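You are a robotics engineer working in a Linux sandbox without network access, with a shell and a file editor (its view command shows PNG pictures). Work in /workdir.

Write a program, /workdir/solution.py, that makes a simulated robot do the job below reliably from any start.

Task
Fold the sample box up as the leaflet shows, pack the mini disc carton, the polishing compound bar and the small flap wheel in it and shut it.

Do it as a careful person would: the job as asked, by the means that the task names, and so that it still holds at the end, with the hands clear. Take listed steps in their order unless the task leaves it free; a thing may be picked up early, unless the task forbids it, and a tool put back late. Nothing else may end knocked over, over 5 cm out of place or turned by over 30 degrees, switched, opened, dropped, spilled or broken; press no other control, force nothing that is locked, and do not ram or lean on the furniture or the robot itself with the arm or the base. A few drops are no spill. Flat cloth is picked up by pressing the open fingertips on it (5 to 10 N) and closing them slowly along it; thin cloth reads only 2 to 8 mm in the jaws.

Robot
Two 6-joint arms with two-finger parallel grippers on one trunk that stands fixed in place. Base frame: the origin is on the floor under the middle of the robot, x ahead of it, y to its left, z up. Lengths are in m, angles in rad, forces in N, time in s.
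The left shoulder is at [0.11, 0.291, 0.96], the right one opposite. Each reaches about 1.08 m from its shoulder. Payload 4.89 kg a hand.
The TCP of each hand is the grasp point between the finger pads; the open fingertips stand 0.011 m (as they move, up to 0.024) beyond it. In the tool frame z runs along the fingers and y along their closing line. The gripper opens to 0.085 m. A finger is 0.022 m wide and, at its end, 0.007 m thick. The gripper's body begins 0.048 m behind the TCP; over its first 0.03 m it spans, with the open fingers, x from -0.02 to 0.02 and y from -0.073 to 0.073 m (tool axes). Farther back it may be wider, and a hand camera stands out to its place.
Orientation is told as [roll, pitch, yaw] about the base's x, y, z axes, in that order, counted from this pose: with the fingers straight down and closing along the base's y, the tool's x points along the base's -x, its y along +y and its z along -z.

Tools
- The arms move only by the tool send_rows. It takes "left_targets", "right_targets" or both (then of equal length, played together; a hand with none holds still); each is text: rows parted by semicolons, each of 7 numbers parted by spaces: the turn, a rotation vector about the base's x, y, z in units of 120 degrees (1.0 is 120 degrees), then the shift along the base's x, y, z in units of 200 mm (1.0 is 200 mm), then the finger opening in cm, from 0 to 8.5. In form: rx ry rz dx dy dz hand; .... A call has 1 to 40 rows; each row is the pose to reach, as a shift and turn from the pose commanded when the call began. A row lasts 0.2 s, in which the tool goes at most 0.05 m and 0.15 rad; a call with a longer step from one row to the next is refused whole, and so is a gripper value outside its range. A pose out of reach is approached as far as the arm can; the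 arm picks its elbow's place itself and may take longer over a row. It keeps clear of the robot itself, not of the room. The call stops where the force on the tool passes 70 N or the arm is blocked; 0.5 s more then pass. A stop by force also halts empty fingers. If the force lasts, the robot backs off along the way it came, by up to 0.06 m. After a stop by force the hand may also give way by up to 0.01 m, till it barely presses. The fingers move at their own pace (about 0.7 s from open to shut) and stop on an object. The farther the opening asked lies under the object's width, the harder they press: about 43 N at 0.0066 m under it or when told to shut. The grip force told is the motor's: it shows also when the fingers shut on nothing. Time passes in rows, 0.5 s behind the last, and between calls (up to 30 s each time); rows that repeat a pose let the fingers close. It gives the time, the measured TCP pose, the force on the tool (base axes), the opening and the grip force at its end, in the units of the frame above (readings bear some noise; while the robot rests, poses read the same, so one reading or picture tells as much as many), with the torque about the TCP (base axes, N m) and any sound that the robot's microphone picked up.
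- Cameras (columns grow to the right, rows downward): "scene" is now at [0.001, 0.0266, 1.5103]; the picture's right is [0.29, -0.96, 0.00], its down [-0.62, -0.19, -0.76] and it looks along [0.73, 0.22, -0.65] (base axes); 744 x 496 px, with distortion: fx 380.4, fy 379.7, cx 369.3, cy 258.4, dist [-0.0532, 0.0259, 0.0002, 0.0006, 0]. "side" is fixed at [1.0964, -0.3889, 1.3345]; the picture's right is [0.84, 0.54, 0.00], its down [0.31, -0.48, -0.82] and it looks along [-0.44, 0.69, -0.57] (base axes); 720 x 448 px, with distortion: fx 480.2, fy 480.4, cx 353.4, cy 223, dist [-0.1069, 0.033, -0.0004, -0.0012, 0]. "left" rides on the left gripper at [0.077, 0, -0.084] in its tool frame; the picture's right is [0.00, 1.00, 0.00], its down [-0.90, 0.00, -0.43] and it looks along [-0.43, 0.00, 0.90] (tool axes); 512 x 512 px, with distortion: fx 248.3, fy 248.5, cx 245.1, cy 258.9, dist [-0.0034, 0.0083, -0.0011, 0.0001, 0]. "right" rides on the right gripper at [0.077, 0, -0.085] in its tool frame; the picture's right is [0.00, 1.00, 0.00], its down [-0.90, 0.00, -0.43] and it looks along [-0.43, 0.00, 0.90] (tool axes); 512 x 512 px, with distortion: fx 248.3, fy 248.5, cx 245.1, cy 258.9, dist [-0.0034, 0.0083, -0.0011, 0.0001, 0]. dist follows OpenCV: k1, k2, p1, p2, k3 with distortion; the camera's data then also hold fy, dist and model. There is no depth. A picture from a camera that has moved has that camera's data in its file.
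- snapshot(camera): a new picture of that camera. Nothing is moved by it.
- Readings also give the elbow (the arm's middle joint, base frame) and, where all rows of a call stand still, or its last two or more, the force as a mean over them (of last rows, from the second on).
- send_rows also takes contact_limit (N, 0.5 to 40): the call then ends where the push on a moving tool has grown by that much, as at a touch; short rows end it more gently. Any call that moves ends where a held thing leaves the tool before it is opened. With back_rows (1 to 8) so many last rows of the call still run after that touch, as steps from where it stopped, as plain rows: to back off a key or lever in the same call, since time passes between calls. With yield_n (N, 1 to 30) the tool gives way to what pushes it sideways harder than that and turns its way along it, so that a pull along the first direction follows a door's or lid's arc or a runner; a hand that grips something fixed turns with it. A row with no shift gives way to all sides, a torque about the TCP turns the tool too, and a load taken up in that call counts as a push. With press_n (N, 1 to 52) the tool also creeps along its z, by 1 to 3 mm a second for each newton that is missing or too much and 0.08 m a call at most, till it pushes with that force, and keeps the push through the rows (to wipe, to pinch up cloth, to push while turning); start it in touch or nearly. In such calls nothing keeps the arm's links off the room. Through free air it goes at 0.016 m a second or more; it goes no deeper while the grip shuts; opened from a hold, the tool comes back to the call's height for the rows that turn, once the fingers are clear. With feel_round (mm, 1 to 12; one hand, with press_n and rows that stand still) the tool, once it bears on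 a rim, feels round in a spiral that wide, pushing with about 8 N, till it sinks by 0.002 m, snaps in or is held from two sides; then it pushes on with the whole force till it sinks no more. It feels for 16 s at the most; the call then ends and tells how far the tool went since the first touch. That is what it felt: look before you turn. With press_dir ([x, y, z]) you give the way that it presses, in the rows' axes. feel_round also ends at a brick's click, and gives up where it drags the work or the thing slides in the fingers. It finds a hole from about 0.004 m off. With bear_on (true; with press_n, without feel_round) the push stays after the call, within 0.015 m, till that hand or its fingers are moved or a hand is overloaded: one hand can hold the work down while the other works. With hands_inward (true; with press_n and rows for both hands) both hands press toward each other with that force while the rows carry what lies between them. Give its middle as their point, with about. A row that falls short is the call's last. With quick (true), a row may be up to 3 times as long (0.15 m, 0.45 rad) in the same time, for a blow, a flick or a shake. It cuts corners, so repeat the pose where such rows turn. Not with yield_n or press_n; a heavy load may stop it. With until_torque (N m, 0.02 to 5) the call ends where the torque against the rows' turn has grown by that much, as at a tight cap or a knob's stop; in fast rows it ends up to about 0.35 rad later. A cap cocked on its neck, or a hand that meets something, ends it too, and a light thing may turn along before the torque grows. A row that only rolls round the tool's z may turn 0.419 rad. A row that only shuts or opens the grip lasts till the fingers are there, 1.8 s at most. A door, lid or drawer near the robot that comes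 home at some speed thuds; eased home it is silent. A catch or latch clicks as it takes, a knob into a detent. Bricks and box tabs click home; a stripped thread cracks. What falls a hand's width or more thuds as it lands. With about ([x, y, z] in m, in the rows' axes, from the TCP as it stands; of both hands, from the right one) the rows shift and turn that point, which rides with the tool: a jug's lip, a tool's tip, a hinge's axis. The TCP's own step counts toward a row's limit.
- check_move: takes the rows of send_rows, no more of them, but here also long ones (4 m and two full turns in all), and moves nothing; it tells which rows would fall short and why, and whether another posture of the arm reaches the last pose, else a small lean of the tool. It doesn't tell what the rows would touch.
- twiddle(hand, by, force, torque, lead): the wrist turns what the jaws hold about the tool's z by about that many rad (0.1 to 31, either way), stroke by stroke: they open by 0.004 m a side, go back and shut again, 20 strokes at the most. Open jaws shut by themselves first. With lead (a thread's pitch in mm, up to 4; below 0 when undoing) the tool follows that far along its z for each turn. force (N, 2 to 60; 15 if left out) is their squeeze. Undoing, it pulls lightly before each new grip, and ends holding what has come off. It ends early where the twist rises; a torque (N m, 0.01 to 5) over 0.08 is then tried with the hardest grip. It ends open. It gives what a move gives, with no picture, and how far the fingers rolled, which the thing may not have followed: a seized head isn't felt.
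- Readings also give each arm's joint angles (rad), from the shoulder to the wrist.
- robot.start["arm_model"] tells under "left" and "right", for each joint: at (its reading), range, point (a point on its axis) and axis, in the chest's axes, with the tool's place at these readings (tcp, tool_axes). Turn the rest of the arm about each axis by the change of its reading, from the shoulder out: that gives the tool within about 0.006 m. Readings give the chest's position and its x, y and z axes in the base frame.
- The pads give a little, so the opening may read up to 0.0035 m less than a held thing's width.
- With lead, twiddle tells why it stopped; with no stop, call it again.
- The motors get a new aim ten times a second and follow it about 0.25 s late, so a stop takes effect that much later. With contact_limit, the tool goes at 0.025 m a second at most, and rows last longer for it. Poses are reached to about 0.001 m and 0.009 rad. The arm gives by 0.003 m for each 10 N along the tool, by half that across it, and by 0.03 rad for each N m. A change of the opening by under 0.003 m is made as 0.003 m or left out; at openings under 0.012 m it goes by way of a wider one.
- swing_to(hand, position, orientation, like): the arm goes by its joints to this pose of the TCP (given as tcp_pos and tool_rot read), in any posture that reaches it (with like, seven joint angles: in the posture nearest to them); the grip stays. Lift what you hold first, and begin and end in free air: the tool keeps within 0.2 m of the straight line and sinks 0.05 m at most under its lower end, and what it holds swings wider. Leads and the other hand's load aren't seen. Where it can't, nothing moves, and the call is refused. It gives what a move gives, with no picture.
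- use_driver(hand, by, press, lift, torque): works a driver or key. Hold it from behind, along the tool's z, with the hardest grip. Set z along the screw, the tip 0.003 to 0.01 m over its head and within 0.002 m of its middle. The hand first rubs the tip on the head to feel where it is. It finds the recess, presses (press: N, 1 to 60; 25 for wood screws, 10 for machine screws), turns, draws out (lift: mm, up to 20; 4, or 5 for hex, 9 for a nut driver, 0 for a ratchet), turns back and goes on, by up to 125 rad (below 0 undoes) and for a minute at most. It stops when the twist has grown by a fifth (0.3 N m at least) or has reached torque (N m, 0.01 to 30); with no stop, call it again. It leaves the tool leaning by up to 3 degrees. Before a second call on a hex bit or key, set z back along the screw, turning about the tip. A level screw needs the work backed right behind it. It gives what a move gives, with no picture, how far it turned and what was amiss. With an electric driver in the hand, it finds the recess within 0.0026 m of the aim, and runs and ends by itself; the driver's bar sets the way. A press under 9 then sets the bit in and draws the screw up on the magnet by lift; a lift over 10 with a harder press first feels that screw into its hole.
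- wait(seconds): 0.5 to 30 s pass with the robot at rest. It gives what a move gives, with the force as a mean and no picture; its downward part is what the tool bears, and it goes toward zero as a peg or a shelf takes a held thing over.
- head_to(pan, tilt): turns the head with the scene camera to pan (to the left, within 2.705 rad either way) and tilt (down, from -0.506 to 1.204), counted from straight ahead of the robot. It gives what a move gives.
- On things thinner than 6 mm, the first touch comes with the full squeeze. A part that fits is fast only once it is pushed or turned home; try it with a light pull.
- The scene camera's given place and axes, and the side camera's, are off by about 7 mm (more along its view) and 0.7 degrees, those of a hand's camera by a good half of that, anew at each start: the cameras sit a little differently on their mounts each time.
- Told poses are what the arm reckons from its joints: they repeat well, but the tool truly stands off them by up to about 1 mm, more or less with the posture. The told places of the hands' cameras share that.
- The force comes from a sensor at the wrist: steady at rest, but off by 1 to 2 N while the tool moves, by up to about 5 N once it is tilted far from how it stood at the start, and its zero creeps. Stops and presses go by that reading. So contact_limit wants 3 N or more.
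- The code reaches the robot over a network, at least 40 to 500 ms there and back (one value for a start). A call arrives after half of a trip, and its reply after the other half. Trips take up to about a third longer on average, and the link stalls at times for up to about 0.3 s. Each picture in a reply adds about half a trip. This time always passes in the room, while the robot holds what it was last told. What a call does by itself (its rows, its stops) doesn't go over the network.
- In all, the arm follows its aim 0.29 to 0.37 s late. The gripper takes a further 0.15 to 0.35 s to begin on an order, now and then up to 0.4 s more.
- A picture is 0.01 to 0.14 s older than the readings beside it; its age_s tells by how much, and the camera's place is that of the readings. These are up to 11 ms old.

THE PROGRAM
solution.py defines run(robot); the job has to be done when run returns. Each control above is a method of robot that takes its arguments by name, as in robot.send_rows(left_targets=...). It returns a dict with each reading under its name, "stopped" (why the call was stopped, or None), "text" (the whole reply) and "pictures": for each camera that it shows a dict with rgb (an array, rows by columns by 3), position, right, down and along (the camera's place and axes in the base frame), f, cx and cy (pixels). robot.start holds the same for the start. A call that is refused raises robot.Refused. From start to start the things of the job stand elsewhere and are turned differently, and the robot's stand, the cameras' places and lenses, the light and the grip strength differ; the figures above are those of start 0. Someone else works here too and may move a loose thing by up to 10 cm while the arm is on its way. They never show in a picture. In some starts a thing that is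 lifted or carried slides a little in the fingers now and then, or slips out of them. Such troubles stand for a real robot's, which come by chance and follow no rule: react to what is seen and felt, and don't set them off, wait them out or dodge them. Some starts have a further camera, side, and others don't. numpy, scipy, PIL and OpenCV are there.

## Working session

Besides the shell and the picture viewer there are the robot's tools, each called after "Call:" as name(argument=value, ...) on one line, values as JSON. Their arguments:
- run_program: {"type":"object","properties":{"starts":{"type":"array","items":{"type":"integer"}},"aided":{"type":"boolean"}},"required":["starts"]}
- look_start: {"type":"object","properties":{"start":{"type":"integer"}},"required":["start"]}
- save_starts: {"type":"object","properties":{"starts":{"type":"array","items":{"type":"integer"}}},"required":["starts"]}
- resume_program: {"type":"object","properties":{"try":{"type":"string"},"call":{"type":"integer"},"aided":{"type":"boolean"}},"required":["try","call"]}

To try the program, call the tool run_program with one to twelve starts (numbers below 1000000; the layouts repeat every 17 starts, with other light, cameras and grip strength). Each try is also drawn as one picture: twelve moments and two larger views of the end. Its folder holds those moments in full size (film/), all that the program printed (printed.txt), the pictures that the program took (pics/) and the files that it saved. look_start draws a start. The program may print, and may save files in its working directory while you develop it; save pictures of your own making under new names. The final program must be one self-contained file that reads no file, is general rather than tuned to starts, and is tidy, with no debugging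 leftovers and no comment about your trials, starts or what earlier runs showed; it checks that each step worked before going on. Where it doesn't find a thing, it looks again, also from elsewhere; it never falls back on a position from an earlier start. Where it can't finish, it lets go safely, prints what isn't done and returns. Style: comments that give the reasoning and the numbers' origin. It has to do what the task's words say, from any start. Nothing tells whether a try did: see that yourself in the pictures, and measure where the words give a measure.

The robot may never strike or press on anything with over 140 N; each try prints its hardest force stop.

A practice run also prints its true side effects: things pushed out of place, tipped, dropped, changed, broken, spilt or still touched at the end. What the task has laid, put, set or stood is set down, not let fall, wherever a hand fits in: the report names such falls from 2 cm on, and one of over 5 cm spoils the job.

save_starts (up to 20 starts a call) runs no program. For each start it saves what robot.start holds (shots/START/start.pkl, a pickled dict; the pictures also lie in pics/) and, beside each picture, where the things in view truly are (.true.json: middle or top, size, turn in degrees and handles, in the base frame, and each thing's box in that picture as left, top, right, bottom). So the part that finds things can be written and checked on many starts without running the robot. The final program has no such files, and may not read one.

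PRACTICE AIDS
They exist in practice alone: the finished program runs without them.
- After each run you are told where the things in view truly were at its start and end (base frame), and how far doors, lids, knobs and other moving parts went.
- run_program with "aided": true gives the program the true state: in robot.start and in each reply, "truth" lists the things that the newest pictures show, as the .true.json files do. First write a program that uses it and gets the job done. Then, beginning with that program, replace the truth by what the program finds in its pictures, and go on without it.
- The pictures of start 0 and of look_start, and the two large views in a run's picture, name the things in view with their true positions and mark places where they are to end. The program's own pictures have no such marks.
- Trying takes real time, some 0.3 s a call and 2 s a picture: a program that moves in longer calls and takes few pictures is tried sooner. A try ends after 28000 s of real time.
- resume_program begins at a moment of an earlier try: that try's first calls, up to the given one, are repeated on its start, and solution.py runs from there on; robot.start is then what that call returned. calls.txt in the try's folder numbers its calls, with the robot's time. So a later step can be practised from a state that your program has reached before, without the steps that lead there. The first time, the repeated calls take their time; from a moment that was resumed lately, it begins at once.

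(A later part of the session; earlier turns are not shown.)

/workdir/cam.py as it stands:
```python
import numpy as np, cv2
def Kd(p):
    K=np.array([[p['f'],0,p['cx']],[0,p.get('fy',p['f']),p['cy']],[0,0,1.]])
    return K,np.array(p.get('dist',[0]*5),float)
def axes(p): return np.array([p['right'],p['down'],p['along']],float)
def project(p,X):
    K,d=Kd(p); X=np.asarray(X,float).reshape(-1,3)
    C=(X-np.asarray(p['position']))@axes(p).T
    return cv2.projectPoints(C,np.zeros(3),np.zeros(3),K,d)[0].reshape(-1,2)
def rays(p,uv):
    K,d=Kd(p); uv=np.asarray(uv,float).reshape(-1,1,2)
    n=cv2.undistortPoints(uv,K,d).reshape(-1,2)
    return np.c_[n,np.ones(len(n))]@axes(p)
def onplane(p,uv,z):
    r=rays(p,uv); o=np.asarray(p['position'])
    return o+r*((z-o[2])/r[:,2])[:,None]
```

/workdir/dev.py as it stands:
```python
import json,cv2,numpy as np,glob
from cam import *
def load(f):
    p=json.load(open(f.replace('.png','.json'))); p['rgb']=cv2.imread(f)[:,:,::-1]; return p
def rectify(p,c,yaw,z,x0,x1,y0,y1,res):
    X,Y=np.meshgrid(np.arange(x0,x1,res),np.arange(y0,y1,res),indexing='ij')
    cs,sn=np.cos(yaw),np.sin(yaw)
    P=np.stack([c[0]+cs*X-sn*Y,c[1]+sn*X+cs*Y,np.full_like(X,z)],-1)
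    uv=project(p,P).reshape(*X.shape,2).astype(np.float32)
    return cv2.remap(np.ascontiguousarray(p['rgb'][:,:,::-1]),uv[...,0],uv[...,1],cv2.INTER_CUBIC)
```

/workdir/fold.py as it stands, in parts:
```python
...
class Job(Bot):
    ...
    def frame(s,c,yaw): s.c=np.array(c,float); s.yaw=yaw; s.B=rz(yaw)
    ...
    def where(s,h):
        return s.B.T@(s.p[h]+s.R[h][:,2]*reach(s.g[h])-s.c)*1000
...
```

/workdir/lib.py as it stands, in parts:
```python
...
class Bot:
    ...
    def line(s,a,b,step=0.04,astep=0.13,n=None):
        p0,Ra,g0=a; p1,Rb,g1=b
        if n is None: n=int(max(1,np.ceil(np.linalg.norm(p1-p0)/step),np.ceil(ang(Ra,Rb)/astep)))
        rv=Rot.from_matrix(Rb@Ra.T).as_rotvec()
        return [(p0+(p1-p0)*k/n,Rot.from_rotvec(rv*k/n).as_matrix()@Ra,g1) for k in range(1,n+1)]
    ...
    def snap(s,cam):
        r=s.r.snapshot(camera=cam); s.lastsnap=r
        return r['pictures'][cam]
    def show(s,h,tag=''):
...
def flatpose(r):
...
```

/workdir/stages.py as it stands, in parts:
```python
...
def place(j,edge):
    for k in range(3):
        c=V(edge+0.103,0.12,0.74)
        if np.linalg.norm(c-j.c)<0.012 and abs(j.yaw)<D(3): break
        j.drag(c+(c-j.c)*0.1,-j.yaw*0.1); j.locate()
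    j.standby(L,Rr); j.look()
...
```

View /workdir/v/a.png

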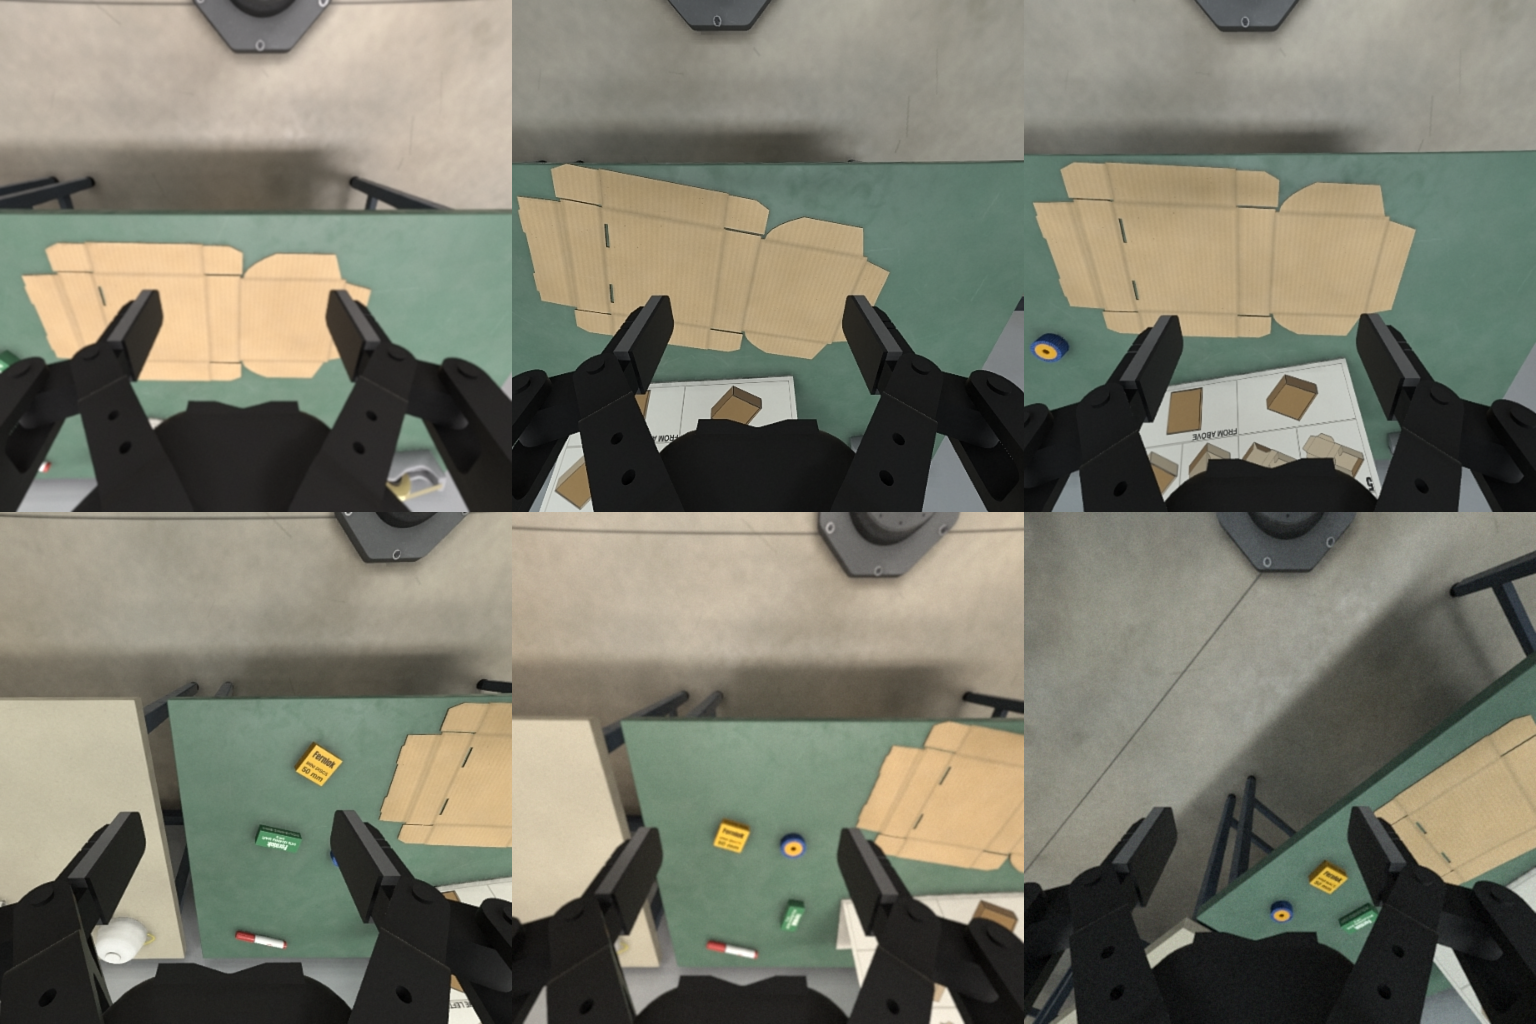

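```bash
cd /workdir; python3 - <<'E'
import pickle,glob,json
from dev import *
from lib import *
st=pickle.load(open('shots/13/start.pkl','rb'))
ims=[]
for i in(13,):
    st=pickle.load(open(f'shots/{i}/start.pkl','rb'))
    d=json.load(open(glob.glob(f'shots/{i}/pics/*left.true.json')[0])); c,y=flatpose({'truth':d if isinstance(d,list) else d['things']})
    im=rectify(st['pictures']['left'],c,y,0.7427,-0.165,0.03,-0.215,0.36,0.0004)
    for x in range(-160,30,20): cv2.line(im,(0,int((x+165)/.4)),(12,int((x+165)/.4)),(255,255,255)); cv2.putText(im,str(x),(14,int((x+165)/.4)+4),0,.4,(255,255,255))
    for x in range(-200,360,20): cv2.line(im,(int((x+215)/.4),0),(int((x+215)/.4),12),(255,255,255)); cv2.putText(im,str(x),(int((x+215)/.4)-12,24),0,.4,(255,255,255))
    ims.append(im)
cv2.imwrite('v/a.png',np.vstack(ims))
E
```

```text
(no output)
```

View /workdir/v/a.png

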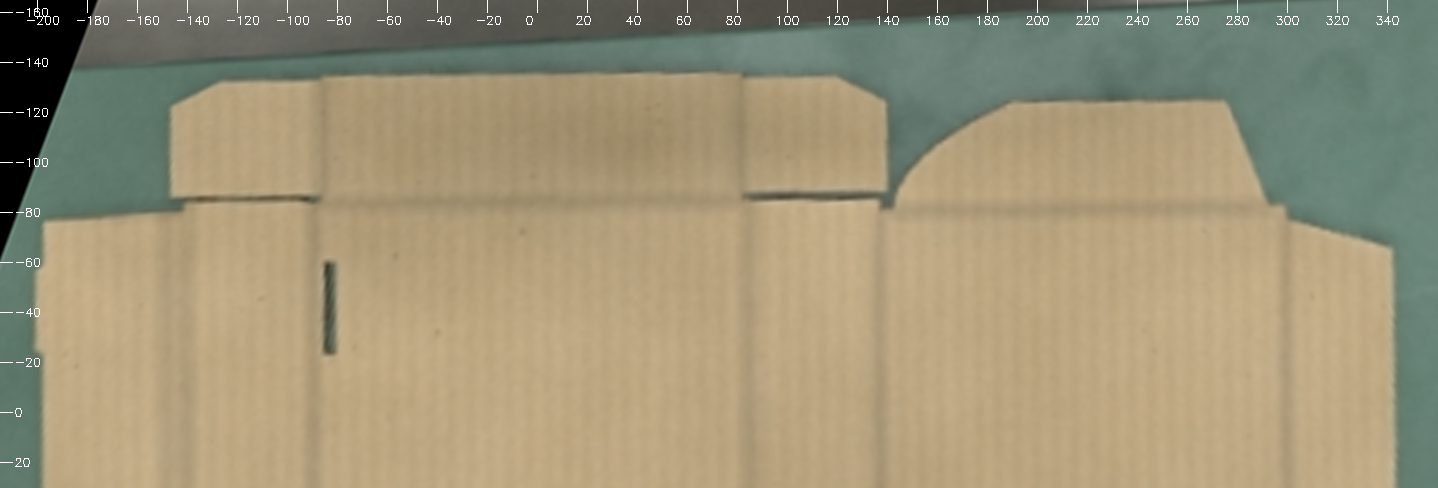

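```bash
mkdir -p /workdir/src; cd /workdir/src; cat > a_base.py <<'E'
"""Fold the sample box, pack the three samples and shut the lid.

Shut fingertips fold the card while the other hand pins it to the table.  A model of
the blank is fitted to the hand cameras' pictures before every fold (where is the box?)
and after it (did the panel stay up?).

Box frame, in mm: origin on the table under the middle of the base, X away from the
table's near edge, Y toward the lid, Z up.  Panel angles are in degrees, 0 being flat.
"""
from collections import namedtuple

import cv2
import numpy as np
from scipy.spatial.transform import Rotation

LEFT, RIGHT = 'left', 'right'
UP = np.array([0.0, 0.0, 1.0])


class GiveUp(Exception):
    """A step could not be done, even on repeating it."""


def vec(*values):
    return np.array(values, float)


def unit(v):
    return v / np.linalg.norm(v, axis=-1, keepdims=True)


def sin(degrees):
    return np.sin(np.radians(degrees))


def cos(degrees):
    return np.cos(np.radians(degrees))


def turn(axis, degrees):
    return Rotation.from_rotvec(np.radians(degrees) * np.asarray(axis, float)).as_matrix()


def heading(v):
    return np.degrees(np.arctan2(v[1], v[0]))


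def wrap(degrees, period=360):
    return (degrees + period / 2) % period - period / 2


# ---------------------------------------------------------------- the blank

CARD = 2.7        # thickness; the hinges lie in the middle of the card
WALL = 51.2       # back hinge to lid hinge
LID = 162.8       # lid hinge to flap hinge
BACK_Y = 86.5     # the back hinge; the front hinge lies opposite

Panel = namedtuple('Panel', 'parent hinge outward outline')


def make_panels():
    """The cutting pattern as measured on the flat blank; parents come first."""
    def panel(parent, hinge, outward, outline):
        corners = np.array(outline, float)
        if cv2.contourArea(corners.astype(np.float32), True) < 0:
            corners = corners[::-1]
        return Panel(parent, vec(*hinge, CARD / 2), vec(*outward, 0), corners)

    def strip(half0, y0, half1, y1):
        return [(-half0, y0), (half0, y0), (half1, y1), (-half1, y1)]

    panels = {
        'base': panel(None, (0, 0), (0, 0), strip(91.5, -86.5, 91.5, 86.5)),
        'front wall': panel('base', (0, -86.5), (0, -1), strip(92.5, -86.5, 92.5, -137.7)),
        'wall top': panel('front wall', (0, -137.7), (0, -1), strip(89, -137.7, 89, -144.3)),
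        'inner wall': panel('wall top', (0, -144.3), (0, -1), strip(88.5, -144.3, 85, -194.5)),
        'back wall': panel('base', (0, 86.5), (0, 1), strip(92, 86.5, 92, 137.7)),
        'lid': panel('back wall', (0, 137.7), (0, 1), strip(88, 137.7, 88, 300.5)),
        'flap': panel('lid', (0, 300.5), (0, 1), strip(82, 300.5, 70, 343)),
    }
    wing = [(87, 143), (97, 146), (107, 154), (116, 165), (123, 177), (129, 191),
            (129, 277), (87, 293)]
    for s, name in ((-1, 'near'), (1, 'far')):
        panels[name + ' side'] = panel(
            'base', (s * 91.5, 0), (s, 0),
            [(s * 91.5, -83), (s * 143, -83), (s * 143, 83), (s * 91.5, 83)])
        for t, end, tip in ((-1, 'front', 143), (1, 'back', 141)):
            ear = [(94.5, 83), (141, 83), (141, tip - 20), (131, tip), (94.5, tip)]
            panels['%s %s ear' % (name, end)] = panel(
                name + ' side', (0, t * 83), (0, t), [(s * x, t * y) for x, y in ear])
        panels[name + ' wing'] = panel('lid', (s * 87, 0), (s, 0), [(s * x, y) for x, y in wing])
    return panels


PANELS = make_panels()
HINGES = [name for name in PANELS if name != 'base']


def lineage(name):
    """The panel and all panels between it and the base."""
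    return [] if name == 'base' else [name] + lineage(PANELS[name].parent)


def rim_points(corners, spacing=4.0):
    """Points along a counterclockwise outline, off its corners, and their outward normals."""
    points, normals = [], []
    for a, b in zip(corners, np.roll(corners, -1, 0)):
        count = max(1, int(np.linalg.norm(b - a) / spacing) - 1)
        along = unit(b - a)
        points += [a + (b - a) * (k + 1) / (count + 1) for k in range(count)]
        normals += [(along[1], -along[0], 0)] * count
    return np.c_[points, np.full(len(points), CARD / 2)], np.array(normals)


RIMS = {name: rim_points(panel.outline) for name, panel in PANELS.items()}


class Box:
    """What is known of the box: its place and every hinge's angle, each with a spread."""

    def __init__(self, centre, yaw):
        self.centre, self.yaw = vec(*centre), yaw
        self.angle = dict.fromkeys(HINGES, 0.0)
        self.spread = dict.fromkeys(HINGES, 0.1)

    def copy(self):
        other = Box(self.centre, self.yaw)
        other.angle, other.spread = dict(self.angle), dict(self.spread)
        return other

    def expect(self, name, angle, spread):
        self.angle[name], self.spread[name] = float(angle), spread

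    @property
    def axes(self):
        return turn(UP, self.yaw)

    def world(self, points):
        return self.centre + np.asarray(points, float) @ self.axes.T / 1000

    def local(self, points):
        return (np.asarray(points, float) - self.centre) @ self.axes * 1000

    def frames(self):
        """For each panel the turn and shift that take the flat pattern to the box frame."""
        frames = {'base': (np.eye(3), np.zeros(3))}
        for name in HINGES:
            panel = PANELS[name]
            rot, shift = frames[panel.parent]
            fold = turn(np.cross(panel.outward, UP), self.angle[name])
            frames[name] = rot @ fold, rot @ (panel.hinge - fold @ panel.hinge) + shift
        return frames

    def first_hit(self, eye, targets):
        """Share of the way from eye to each target at which card is met (inf: never)."""
        nearest = np.full(len(targets), np.inf)
        for name, (rot, shift) in self.frames().items():
            start, way = (eye - shift) @ rot, (targets - eye) @ rot
            share = (CARD / 2 - start[2]) / np.where(abs(way[:, 2]) < 1e-6, 1e-6, way[:, 2])
            spot = start[:2] + way[:, :2] * share[:, None]
            corners = PANELS[name].outline
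            sides = unit(np.roll(corners, -1, 0) - corners)
            inward = np.c_[-sides[:, 1], sides[:, 0]]
            inside = (spot @ inward.T - (corners * inward).sum(1)).min(1) > 0
            nearest = np.where(inside & (share > 0), np.minimum(nearest, share), nearest)
        return nearest
E
cat > b_view.py <<'E'


# ---------------------------------------------------------------- pictures

class View:
    """A picture and its camera.  Colours are log ratios taken against the green table
    top in the same picture, which removes the camera's brightness and cast."""

    def __init__(self, camera, picture, tint=(-0.21, -0.16)):
        self.camera = camera
        self.told_eye = vec(*picture['position'])
        self.told_axes = np.array([picture['right'], picture['down'], picture['along']], float)
        self.lens = np.array([[picture['f'], 0, picture['cx']],
                              [0, picture.get('fy', picture['f']), picture['cy']], [0, 0, 1.0]])
        self.dist = vec(*picture.get('dist', [0] * 5))
        self.remount(np.zeros(6))
        logs = np.log(cv2.GaussianBlur(picture['rgb'].astype(np.float32), (0, 0), 0.8) + 6)
        red, blue = logs[..., 0] - logs[..., 1], logs[..., 2] - logs[..., 1]
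        self.light = logs[..., 1].copy()
        green = (red < -0.09) & (red > -0.35) & (blue < -0.04) & (self.light > np.log(50))
        if green.sum() > 1500:
            tint = np.median(red[green]), np.median(blue[green])
        self.tint = tint
        self.red, self.blue = red - np.float32(tint[0]), blue - np.float32(tint[1])
        # Red over blue is 0 on the table, about 0.22 on the floor and 0.46 on the card.
        self.warm = self.red - self.blue
        lit = self.light > np.log(35)
        self.card = lit & (self.warm > 0.35) & (self.warm < 0.85) & (self.red > 0.27)
        self.table = lit & (abs(self.red) < 0.1) & (abs(self.blue) < 0.11)

    def remount(self, mount):
        """Correct the told place by a shift (m) and a turn (rad) in the camera's own axes."""
        self.eye = self.told_eye + mount[:3] @ self.told_axes
        self.axes = Rotation.from_rotvec(mount[3:]).as_matrix().T @ self.told_axes

    def project(self, points):
        """Pixels of world points; those behind or far beside the camera land far outside."""
        c = (np.asarray(points, float) - self.eye) @ self.axes.T
        depth = np.maximum(c[..., 2], 1e-3)
        x, y = np.clip(c[..., 0] / depth, -2, 2), np.clip(c[..., 1] / depth, -2, 2)
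        k1, k2, p1, p2, k3 = self.dist
        r2 = x * x + y * y
        gain = 1 + r2 * (k1 + r2 * (k2 + r2 * k3))
        bent = np.stack([x * gain + 2 * p1 * x * y + p2 * (r2 + 2 * x * x),
                         y * gain + 2 * p2 * x * y + p1 * (r2 + 2 * y * y)], -1)
        pixels = bent * self.lens.diagonal()[:2] + self.lens[:2, 2]
        return np.where((c[..., 2:] > 0.02) & (r2[..., None] < 3.5), pixels, -1e4)

    def on_level(self, pixels, z):
        """Where the rays through these pixels meet the level z."""
        flat = cv2.undistortPoints(np.asarray(pixels, float).reshape(-1, 1, 2), self.lens, self.dist)
        rays = np.c_[flat.reshape(-1, 2), np.ones(len(flat))] @ self.axes
        return self.eye + rays * ((z - self.eye[2]) / np.minimum(rays[:, 2:], -1e-3))

    def shows(self, pixels, margin=3):
        height, width = self.light.shape
        return ((pixels > margin) & (pixels < vec(width, height) - 1 - margin)).all(-1)

    @staticmethod
    def read(image, pixels):
        """Interpolated values of the image at an (n, m, 2) array of pixels; 0 outside."""
        if not pixels.size:
            return np.zeros(pixels.shape[:2], np.float32)
        return cv2.remap(np.asarray(image, np.float32), pixels.astype(np.float32), None,
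                         cv2.INTER_LINEAR)

    def from_above(self, image, middle, half, cell):
        """The image laid on the level of middle: rows run along world y, columns along x."""
        steps = np.arange(-half, half + cell / 2, cell)
        x, y = np.meshgrid(middle[0] + steps, middle[1] + steps)
        return self.read(image, self.project(np.stack([x, y, np.full_like(x, middle[2])], -1)))


Edges = namedtuple('Edges', 'point pixel across gradient panel outer')


def visible_edges(view, box, names=PANELS):
    """The rim points of these panels that the card does not hide from the camera.

    across is the picture's direction out of the panel, gradient the pixels that the
    edge moves that way per metre, and outer tells that no card lies behind the edge.
    """
    frames, eye = box.frames(), box.local(view.eye)
    points, planes, panels = [], [], []
    for name in names:
        rot, shift = frames[name]
        rim, outward = RIMS[name][0] @ rot.T + shift, RIMS[name][1] @ rot.T
        plane = unit(np.cross(np.cross(outward, rot[:, 2]), rim - eye))
        plane *= np.where((plane * outward).sum(1) < 0, -1, 1)[:, None]
        # Of the card's two faces, the one that stands out farther makes the contour.
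        points.append(rim + np.tanh(4 * plane @ rot[:, 2])[:, None] * rot[:, 2] * CARD / 2)
        planes.append(plane)
        panels += [name] * len(rim)
    points, planes = np.vstack(points), np.vstack(planes)
    world, normals = box.world(points), planes @ box.axes.T
    pixels = view.project(world)
    step = view.project(world + normals * 1e-3) - pixels
    gain = np.maximum(np.linalg.norm(step, axis=1, keepdims=True), 1e-6)
    distance = np.linalg.norm(points - eye, axis=1)
    behind = box.first_hit(eye, points + planes * 0.3)
    keep = view.shows(pixels, 5) & ((behind - 1) * distance > -2.5)
    outer = np.isinf(behind)
    for aside in (2, 5):
        outer &= np.isinf(box.first_hit(eye, points + planes * aside))
    parts = world, pixels, step / gain, normals * gain * 1e3, np.array(panels), outer
    return Edges(*(part[keep] for part in parts))


def match_contour(view, edges, reach):
    """For each edge point the offset (px) at which the card ends, and whether one was found."""
    offsets = np.arange(-reach - 3, reach + 3.1, 0.5)
    pixels = edges.pixel[:, None] + edges.across[:, None] * offsets[:, None]
    warm, light = view.read(view.warm, pixels), view.read(view.light, pixels)
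    inner, beyond = warm[:, :-12], warm[:, 12:]
    drop = warm[:, 4:-8] - warm[:, 8:-4]
    # A dark thing beyond the card is a finger in front of it, not its edge.
    real = ((inner > 0.33) & (inner - beyond > 0.14) & (light[:, 12:] > light[:, :-12] - 1.0)
            & view.shows(pixels[:, :-12], 0) & view.shows(pixels[:, 12:], 0))
    rank = np.where(real, drop / (1 + (offsets[6:-6] / reach) ** 2), 0)
    best, rows = rank.argmax(1), np.arange(len(rank))
    # The edge lies at the middle of the fall in warmth around the best place.
    around = best[:, None] + 6 + np.arange(-4, 5)
    fall = np.maximum(warm[rows[:, None], around - 1] - warm[rows[:, None], around + 1], 1e-4) ** 2
    return (fall * offsets[around]).sum(1) / fall.sum(1), rank[rows, best] > 0.06


def fit_box(views, box, mounts=None, reaches=(12, 12, 7, 4, 3)):
    """Fit the box's place and its loose hinges to the card's contour in the views.

    With mounts (camera -> correction) those cameras' mounts are fitted too.  Returns
    the fitted box and the share of the contour in plain view that agrees with it.
    """
    start, box, cameras = box, box.copy(), list(mounts or ())
    # The priors hold what a picture cannot tell.  The mounts' come from the robot's data.
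    spread = np.r_[0.01, 0.01, np.radians([3] + [box.spread[name] for name in HINGES]),
                   np.tile([0.004] * 3 + [0.008] * 3, len(cameras))]
    agree = 0.0
    for reach in reaches:
        frames, rows, misses, plain = box.frames(), [], [], 0
        for view in views:
            if view.camera in cameras:
                view.remount(mounts[view.camera])
            edges = visible_edges(view, box)
            edges = Edges(*(part[edges.outer] for part in edges))
            miss, found = match_contour(view, edges, reach)
            beside = edges.pixel[:, None] + edges.across[:, None] * vec(-4, 4)[:, None]
            clear = view.read(view.card | view.table, beside).min(1) > 0.5
            plain += (clear | found & (abs(miss) < 1.5)).sum()
            g, p = edges.gradient[found], edges.point[found]
            columns = [g[:, 0], g[:, 1], np.cross(p - box.centre, g)[:, 2]]
            for name in HINGES:
                panel, (rot, shift) = PANELS[name], frames[name]
                axis = box.axes @ rot @ np.cross(panel.outward, UP)
                moved = np.isin(edges.panel[found], [n for n in HINGES if name in lineage(n)])
                columns.append(moved * (np.cross(p - box.world(rot @ panel.hinge + shift), g) @ axis))
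            for camera in cameras:
                own = -1.0 * (camera == view.camera)
                columns += [*(own * g @ view.axes.T).T,
                            *(own * np.cross(p - view.eye, g) @ view.axes.T).T]
            rows.append(np.stack(columns, 1))
            misses.append(miss[found])
        rows, misses = np.vstack(rows), np.concatenate(misses)
        if len(misses) < 25:
            return start, 0.0
        gone = np.concatenate([(box.centre - start.centre)[:2], np.radians(
            [box.yaw - start.yaw] + [box.angle[name] - start.angle[name] for name in HINGES]),
            *(mounts[camera] for camera in cameras)])
        left = misses
        for scale in (reach, reach / 2, reach / 4, reach / 4):
            # Neighbouring points share their errors, so each counts as good to 2 px only.
            weight = 0.25 / (1 + (left / scale) ** 2) ** 2
            step = np.linalg.solve(rows.T * weight @ rows + np.diag(spread ** -2.0),
                                   rows.T * weight @ misses - gone / spread ** 2)
            left = misses - rows @ step
        box.centre[:2] += step[:2]
        box.yaw += np.degrees(step[2])
        for k, name in enumerate(HINGES):
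            box.angle[name] += np.degrees(step[3 + k])
        for camera, change in zip(cameras, step[3 + len(HINGES):].reshape(-1, 6)):
            mounts[camera] = mounts[camera] + change
        agree = (abs(left) < 1.5).sum() / max(plain, 50)
    return box, agree


def search_box(view, box, half, yaws):
    """Slide and turn the box's outline over the picture; return the best box and its score."""
    cell, size = 0.005, 80
    seen = view.from_above(view.card * 1.0 - view.table, box.centre, half + size * cell, cell)
    best, best_score = box, -1.0
    for yaw in yaws:
        trial = box.copy()
        trial.yaw = yaw
        shape = np.zeros((2 * size + 1,) * 2, np.uint8)
        for name, (rot, shift) in trial.frames().items():
            outline = PANELS[name].outline
            corners = trial.world(np.c_[outline, np.zeros(len(outline))] @ rot.T + shift)
            rays = corners - view.eye
            ground = view.eye + rays * (box.centre[2] - view.eye[2]) / np.minimum(rays[:, 2:], -0.03)
            cells = (ground - box.centre)[:, :2] / cell + size
            cv2.fillConvexPoly(shape, np.round(cells * 8).astype(np.int32), 1, shift=3)
        pattern = 2.0 * shape.astype(np.float32) - cv2.dilate(shape, np.ones((11, 11), np.uint8))
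        scores = cv2.matchTemplate(seen, pattern, cv2.TM_CCORR) / abs(pattern).sum()
        _, score, _, spot = cv2.minMaxLoc(scores)
        if score > best_score:
            trial.centre[:2] += vec(*spot) * cell - half
            best, best_score = trial, score
    return best, best_score


Table = namedtuple('Table', 'yaw edge left_end')


def find_table(view, z):
    """The green top's near edge: the heading into the table, its distance and its left end."""
    middle, half, cell = vec(0.8, 0, z), 1.1, 0.005
    green = (view.from_above(view.table, middle, half, cell) > 0.5).astype(np.uint8)
    green = cv2.morphologyEx(green, cv2.MORPH_OPEN, np.ones((4, 4), np.uint8))
    card = (view.from_above(view.card, middle, half, cell) > 0.5).astype(np.uint8)
    count, labels = cv2.connectedComponents(cv2.dilate(green | card, np.ones((5, 5), np.uint8)))
    sizes = np.bincount(labels[green > 0], minlength=count)
    if sizes.max() * cell ** 2 < 0.05:
        return None
    top = green * (labels == sizes.argmax())
    rim = top - cv2.erode(top, np.ones((3, 3), np.uint8))
    points = np.argwhere(rim)[:, ::-1] * cell - half + middle[:2]

    def support(yaw):
        depth = points @ vec(cos(yaw), sin(yaw))
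        edge = np.percentile(depth, 1)
        return (abs(depth - edge - 0.002) < 0.006).sum() * (edge > 0.25), yaw, edge

    _, yaw, edge = max(support(yaw) for yaw in np.arange(-70, 70.1, 0.5))
    return Table(yaw, edge, np.percentile(points @ vec(-sin(yaw), cos(yaw)), 98))
E
cd ..; cat > tv.py <<'E'
import pickle,glob,json,time
exec(open('src/a_base.py').read()+open('src/b_view.py').read())
from lib import flatpose
for i in range(17):
    st=pickle.load(open(f'shots/{i}/start.pkl','rb')); T={}
    for f in glob.glob(f'shots/{i}/pics/*.true.json'):
        d=json.load(open(f))
        for t in (d if isinstance(d,list) else d['things']): T[t['name']]=t
    c,y=flatpose({'truth':list(T.values())}); y=np.degrees(y)
    t0=time.time()
    v=View('scene',st['pictures']['scene']); tb=find_table(v,0.74)
    b,sc=search_box(v,Box(turn(UP,tb.yaw)@vec(tb.edge+0.25,0,0.74),0),0.6,np.arange(0,360,6))
    b,q=fit_box([v],b); s='%2d tab %.1f %.3f %.2f  sc %.2f q %.2f d %s %.1f'%(i,*tb,sc,q,((b.centre-c)[:2]*1000).round(1),wrap(b.yaw-y))
    for h in('left','right'):
        w=View(h,st['pictures'][h]); b2,sc=search_box(w,b,0.1,b.yaw+np.arange(-6,7,3)); b2,q=fit_box([w],b2); s+=' | %.2f q %.2f d %s %.1f'%(sc,q,((b2.centre-c)[:2]*1000).round(1),wrap(b2.yaw-y))
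    print(s,'%.1fs'%(time.time()-t0))
E
python3 tv.py
```

```text
 0 tab 45.0 0.583 0.25  sc 0.86 q 0.64 d [13.1 17.2] -0.1 | 0.88 q 0.59 d [-0.7  2.2] 0.1 | 0.40 q 0.73 d [ 52.  -62.9] 0.8 1.3s
 1 tab 0.0 0.560 0.44  sc 0.86 q 1.00 d [-0.9  0.4] 0.6 | 0.72 q 0.57 d [-8.9  0.4] 0.4 | 0.50 q 0.96 d [-10.1   0.8] 0.3 1.3s
 2 tab 0.0 0.555 0.48  sc 0.87 q 0.99 d [-6.3 -7.5] 0.2 | 0.81 q 0.54 d [1.6 4.6] -0.0 | 0.37 q 0.81 d [ 9.9 -0.4] -3.3 2.3s
 3 tab -1.0 0.565 0.49  sc 0.79 q 0.99 d [  0.8 -22.1] -0.6 | 0.83 q 0.55 d [ 1.  -2.9] 0.1 | 0.54 q 0.98 d [ -5.7 -11. ] -0.3 1.1s
 4 tab 0.0 0.565 0.49  sc 0.91 q 0.99 d [ 3.4 -0.4] 0.2 | 0.83 q 0.98 d [-2.4 -9.7] 0.3 | 0.28 q 1.00 d [-3.1 -2.8] -0.0 1.1s
 5 tab 0.5 0.627 0.57  sc 0.87 q 0.57 d [19.8 19.1] 0.3 | 0.76 q 0.95 d [-0.5 -3.1] 0.4 | 0.54 q 0.89 d [1.1 4.8] -0.1 1.4s
 6 tab 0.5 0.620 0.51  sc 0.85 q 0.63 d [ 8.1 -2.4] 0.6 | 0.84 q 0.65 d [-1.4  5. ] -0.1 | 0.64 q 0.98 d [-1.1 -1. ] 0.5 0.9s
 7 tab 45.5 0.558 0.31  sc 0.92 q 0.99 d [-14.    9.2] 0.6 | 0.86 q 0.77 d [-2.6  5.8] 0.3 | 0.42 q 0.79 d [ 14.1 -28.1] 0.9 1.1s
 8 tab 0.5 0.555 0.50  sc 0.90 q 0.96 d [-5.3  7.8] 0.9 | 0.85 q 0.95 d [5.5 1.5] 0.0 | 0.29 q 1.00 d [2.5 2. ] -0.2 1.1s
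 9 tab 0.5 0.571 0.49  sc 0.90 q 0.57 d [10.2 -4.5] 0.5 | 0.75 q 0.85 d [-4.2  2.7] 0.6 | 0.51 q 0.99 d [-4.5 -4.5] -0.3 1.1s
10 tab 44.5 0.603 0.25  sc 0.89 q 0.99 d [-10.7  -8.5] -0.1 | 0.85 q 0.90 d [-8.5 -4.1] -0.2 | 0.47 q 0.94 d [ 2.6 -2.9] 0.2 1.2s
11 tab 0.0 0.575 0.54  sc 0.91 q 0.66 d [ 15.2 -12.1] 0.0 | 0.83 q 1.00 d [-3.4  2.6] 0.2 | 0.47 q 1.00 d [-3.2 -4.5] -0.2 1.1s
12 tab -1.0 0.568 0.58  sc 0.91 q 0.99 d [ 4.7 12.1] -0.5 | 0.82 q 0.67 d [-5.6  1.3] 0.4 | 0.52 q 0.62 d [ 7.4 -3.4] -0.6 1.0s
13 tab 0.0 0.575 0.55  sc 0.90 q 0.80 d [13.7  5.3] 0.2 | 0.90 q 0.62 d [6.7 0.1] 0.6 | 0.39 q 0.80 d [-4.  -0.8] 0.1 1.1s
14 tab -0.5 0.558 0.51  sc 0.93 q 1.00 d [-4.7  5.5] -0.5 | 0.88 q 0.94 d [-3.  -2.5] -0.0 | 0.40 q 1.00 d [-4.8 -8. ] 0.1 1.1s
15 tab -1.0 0.569 0.53  sc 0.90 q 0.70 d [5.2 8.8] -0.7 | 0.83 q 0.61 d [-0.9 -2.1] 0.3 | 0.42 q 0.89 d [-1.6 -8. ] -0.4 1.0s
16 tab 0.0 0.610 0.54  sc 0.86 q 0.71 d [-4.6 -4.8] 0.8 | 0.77 q 0.99 d [0.5 1.5] -0.0 | 0.27 q 0.64 d [ 25.2 -44.9] 1.7 1.2s
```

```bash
cd /workdir; cat > t2.py <<'E'
import pickle,glob,json,time
exec(open('src/a_base.py').read()+open('src/b_view.py').read())
rows=[]
for i in (1,7,12,13,5,9):
    st=pickle.load(open(f'shots/{i}/start.pkl','rb')); T={}
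    for f in glob.glob(f'shots/{i}/pics/*.true.json'):
        d=json.load(open(f))
        for t in (d if isinstance(d,list) else d['things']): T[t['name']]=t
    row=[]
    for cam in('right','scene'):
      v=View(cam,st['pictures'][cam])
      for n in('mini disc carton','polishing compound bar','small flap wheel'):
        c=vec(*T[n]['centre']); f=lambda im: v.from_above(im,c,0.06,0.001)
        rgb=np.stack([f(st['pictures'][cam]['rgb'][...,k]) for k in(2,1,0)],-1)
        r,b=f(v.red),f(v.blue); m=np.stack([b>0.33,r<-0.17,(r-b>0.85)&(r>0.3)],-1)*255
        row.append(np.hstack([rgb,m]))
    rows.append(np.hstack(row))
cv2.imwrite('v/a.png',np.vstack(rows).astype(np.uint8))
m=st['arm_model']['right']; print(m['range'],m['point'][:2])
E
python3 t2.py
```

```text
[[-2.96706, 2.96706], [-1.65806, 1.95477], [0.0, 0.0], [0.03491, 2.86234], [-1.15192, 4.76475], [-2.96706, 2.96706], [-3.05433, 3.05433]] [[0.06, -0.42, 0.0], [0.0978, -0.2873, 0.0]]
```

View /workdir/v/a.png

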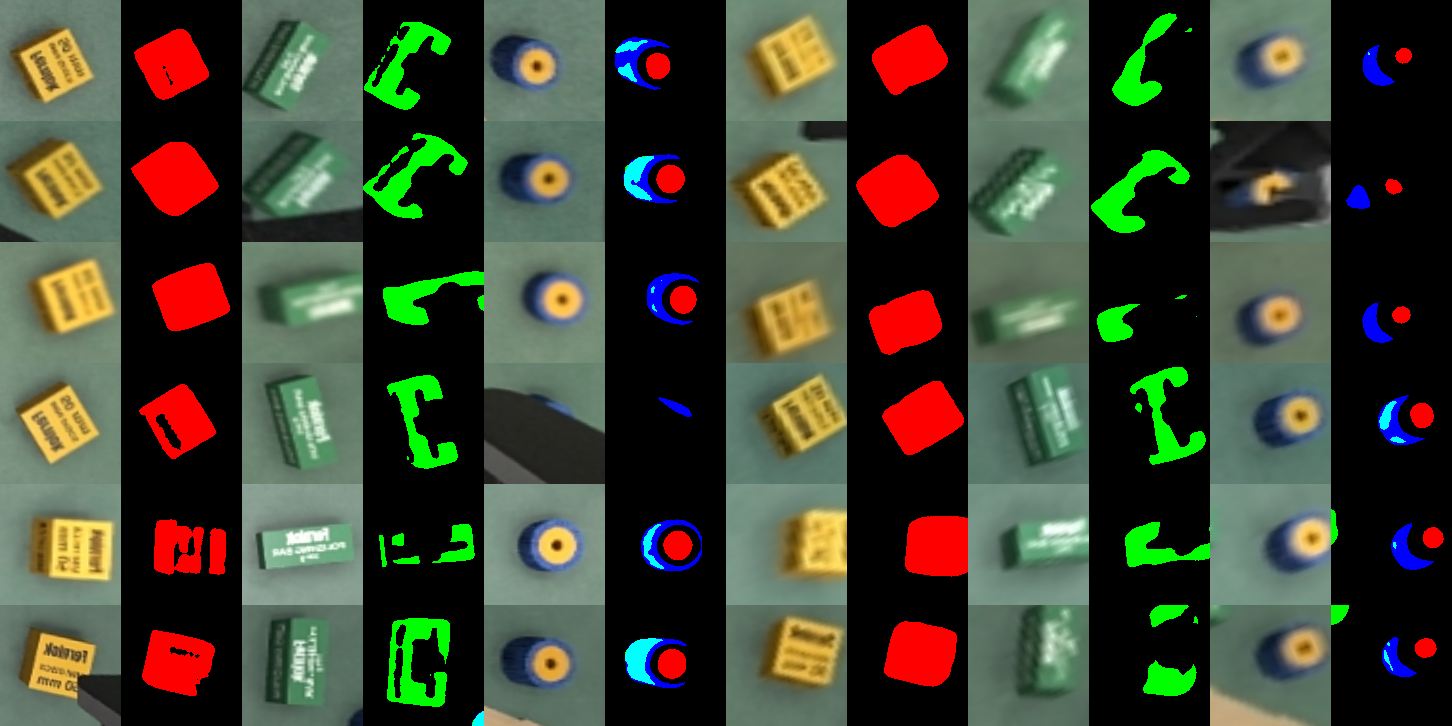

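```bash
cd /workdir; cat > src/c_items.py <<'E'


# ---------------------------------------------------------------- the samples

Sample = namedtuple('Sample', 'name length width slot')
Found = namedtuple('Found', 'centre yaw score')
SAMPLE_HEIGHT = 0.02
# Sizes in mm.  The slots leave the jaws room beside each sample, and keep all of them
# clear of the wings and the flap that come down along the walls.
BAR = Sample('polishing compound bar', 85, 36, (0, 46))
CARTON = Sample('mini disc carton', 55, 55, (33, -20))
WHEEL = Sample('small flap wheel', 50, 50, (-33, -20))
SAMPLES = (BAR, CARTON, WHEEL)


def footprint(sample, centre, yaw):
    """The sample's outline on its stand, in world points; its length lies along yaw."""
    if sample is WHEEL:
        around = np.arange(0, 360, 20)
        outline = np.c_[cos(around), sin(around), 0 * around]
    else:
        outline = vec((1, 1, 0), (-1, 1, 0), (-1, -1, 0), (1, -1, 0))
    return centre + outline * vec(sample.length, sample.width, 0) / 2000 @ turn(UP, yaw).T


def sample_colours(view, sample):
    """Pixels of the sample's telling colour, and pixels of its second colour."""
    def ramp(image, low, high):
        return np.clip((image - low) / (high - low), 0, 1)

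    yellow = ramp(view.warm, 0.62, 0.85) * (view.red > 0.3) * (view.red < 0.75)
    if sample is CARTON:
        return yellow, 0 * yellow
    if sample is WHEEL:
        return ramp(-view.warm, 0.12, 0.3) * (view.blue > 0.15), yellow
    # The bar is a deeper green than the table and bears white print.
    usual = cv2.medianBlur((view.light * 40).astype(np.uint8), 71) / 40
    white = ramp(view.light - usual, 0.04, 0.15) * (abs(view.warm) < 0.22)
    return ramp(-view.red, 0.04, 0.14) * (view.blue < 0.12), white


def find_sample(view, sample, middle, half):
    """The best match of the sample's silhouette within half (m) of middle, on that level."""
    key, second = sample_colours(view, sample)
    coarse = view.from_above(key, middle + UP * SAMPLE_HEIGHT / 2, half, 0.004)
    # Blobs of the sample's size stand out against their surroundings.
    blobs = cv2.GaussianBlur(coarse, (0, 0), 5) - 1.5 * cv2.GaussianBlur(coarse, (0, 0), 16)
    best, cell, size, slide = Found(middle, 0.0, 0.0), 0.0015, 60, 0.03
    for _ in range(3):
        _, height, _, spot = cv2.minMaxLoc(blobs)
        if height < 0.02:
            break
        cv2.circle(blobs, spot, 14, 0, -1)
        guess = middle + vec(*(vec(*spot) * 0.004 - half), 0)
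        own, other = (view.from_above(image, guess, slide + size * cell, cell)
                      for image in (key, second))
        near = cv2.dilate((own > 0.5).astype(np.uint8), np.ones((21, 21), np.uint8))
        seen = cv2.morphologyEx(np.maximum(own, other * near), cv2.MORPH_CLOSE, np.ones((7, 7)))
        period = 1 if sample is WHEEL else 90 if sample is CARTON else 180
        for yaw in np.arange(0, period, 3):
            foot = footprint(sample, guess, yaw)
            top = view.eye + (foot + UP * SAMPLE_HEIGHT - view.eye) / (
                1 - SAMPLE_HEIGHT / (view.eye[2] - guess[2]))
            cells = (np.vstack([foot, top]) - guess)[:, :2] / cell + size
            shape = np.zeros((2 * size + 1,) * 2, np.uint8)
            cv2.fillConvexPoly(shape, cv2.convexHull(np.round(cells * 8).astype(np.int32)), 1, shift=3)
            pattern = 2.0 * shape.astype(np.float32) - cv2.dilate(shape, np.ones((13, 13), np.uint8))
            scores = cv2.matchTemplate(seen, pattern, cv2.TM_CCORR) / shape.sum()
            _, score, _, spot = cv2.minMaxLoc(cv2.GaussianBlur(scores, (0, 0), 1))
            if score > best.score:
                best = Found(guess + vec(*(vec(*spot) * cell - slide), 0), float(yaw), score)
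    return best
E
cat > t2.py <<'E'
import pickle,glob,json,time
exec(open('src/a_base.py').read()+open('src/b_view.py').read()+open('src/c_items.py').read())
for i in range(17):
    st=pickle.load(open(f'shots/{i}/start.pkl','rb')); T={}
    for f in glob.glob(f'shots/{i}/pics/*.true.json'):
        d=json.load(open(f))
        for t in (d if isinstance(d,list) else d['things']): T[t['name']]=t
    s='%2d'%i; t0=time.time()
    for cam in('right','scene'):
      v=View(cam,st['pictures'][cam]); bc=vec(*T['sample box']['centre']); mid=bc+turn(UP,45 if i in(0,7,10) else 0)@vec(0.05,-0.3,0); mid[2]=0.74
      for S in SAMPLES:
        f=find_sample(v,S,mid,0.4); t=T[S.name]; e=(f.centre-t['centre'])[:2]*1000
        s+=' | %.2f %4.0f %4.0f %3.0f'%(f.score,*e,0 if S is WHEEL else wrap(f.yaw-t['yaw'],90 if S is CARTON else 180))
      s+=' |'
    print(s,'%.1f'%(time.time()-t0))
E
python3 t2.py
```

```text
 0 | 0.86   -1   -7   1 | 0.14 -161 -152  41 | 0.58   -2  -11   0 | | 0.84   31    3   1 | 0.86   35   11   2 | 0.65   24    6   0 | 0.8
 1 | 0.88  -16    4   0 | 0.83  -10    4  -2 | 0.80  -18    3   0 | | 0.84    4   -1   0 | 0.80    2    0  -2 | 0.39   -8    5   0 | 0.7
 2 | 0.86   15   -4  -2 | 0.91    3    2  -1 | 0.86   13    2   0 | | 0.85   -3   -5  -2 | 0.82   -4   -4  -4 | 0.49  -11   -2   0 | 0.9
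 3 | 0.86   -5   -6  -1 | 0.82   -8   -9   2 | 0.86   -8   -7   0 | | 0.87   -2  -19  -1 | 0.83   -2  -18  -7 | 0.49   -7  -15   0 | 0.8
 4 | 0.87   -0   -2   1 | 0.86   -3   -1  -1 | 0.65   -5    0   0 | | 0.85    7   -1   1 | 0.79    7    1   2 | 0.33   -5    6   0 | 0.8
 5 | 0.89    4    2   0 | 0.71    7    5   5 | 0.89    7    2   0 | | 0.84   28   -2   3 | 0.82   34    2  -4 | 0.51   27    0   0 | 0.9
 6 | 0.89    5   -2   0 | 0.88    3    0   1 | 0.84    3    1   0 | | 0.86   25  -10   0 | 0.88   18   -6   1 | 0.55   22   -4   0 | 0.8
 7 | 0.68   -8   -3  -5 | 0.86   -7   -4   1 | 0.80   -8   -3   0 | | 0.86   -8   10  -2 | 0.81  -10    9   1 | 0.45  361 -229   0 | 0.8
 8 | 0.91    3    1   0 | 0.86    0    4  -2 | 0.91    2    2   0 | | 0.83    4    5   3 | 0.87    2    6   4 | 0.73    0    4   0 | 0.9
 9 | 0.90   -5   -5  -1 | 0.84   -5   -2   2 | 0.84   -7   -3   0 | | 0.82   23  -18  -1 | 0.86   14  -11  -1 | 0.40   14   -9   0 | 0.8
10 | 0.84    4   -2   0 | 0.51   11  -12 -23 | 0.77    2   -2   0 | | 0.68  -10   -4   3 | 0.77  -14   -7  -5 | 0.38  -22   -7   0 | 0.8
11 | 0.87   -3   -3  -3 | 0.88   -4   -2  -1 | 0.85   -2   -3   0 | | 0.84   27  -30   3 | 0.89   23  -30  -1 | 0.72   18  -24   0 | 0.8
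12 | 0.82   14   -5   0 | 0.87    8   -5  -1 | 0.81   11   -4   0 | | 0.75   -2   14   0 | 0.77   -1   19 -10 | 0.39   -7   19   0 | 0.8
13 | 0.88   -1   -1   0 | 0.88   -5   -2  -1 | 0.13   11  -22   0 | | 0.85   19   -8   0 | 0.86   15   -7   2 | 0.67   17   -3   0 | 0.8
14 | 0.90   -5   -3   0 | 0.88   -2   -4   1 | 0.83   -4    1   0 | | 0.88   -8    8   0 | 0.85   -7    8   1 | 0.64  -14   13   0 | 0.8
15 | 0.89   -5   -2  -1 | 0.86   -4   -5   0 | 0.79   -9   -5   0 | | 0.81    7   -3  -4 | 0.81    4    4   0 | 0.42   -1    4   0 | 0.8
16 | 0.91    5    7  -1 | 0.80    5    6  -1 | 0.83    6    6   0 | | 0.83    6  -17  -1 | 0.83    1  -14  -1 | 0.42    0  -12   0 | 0.8
```

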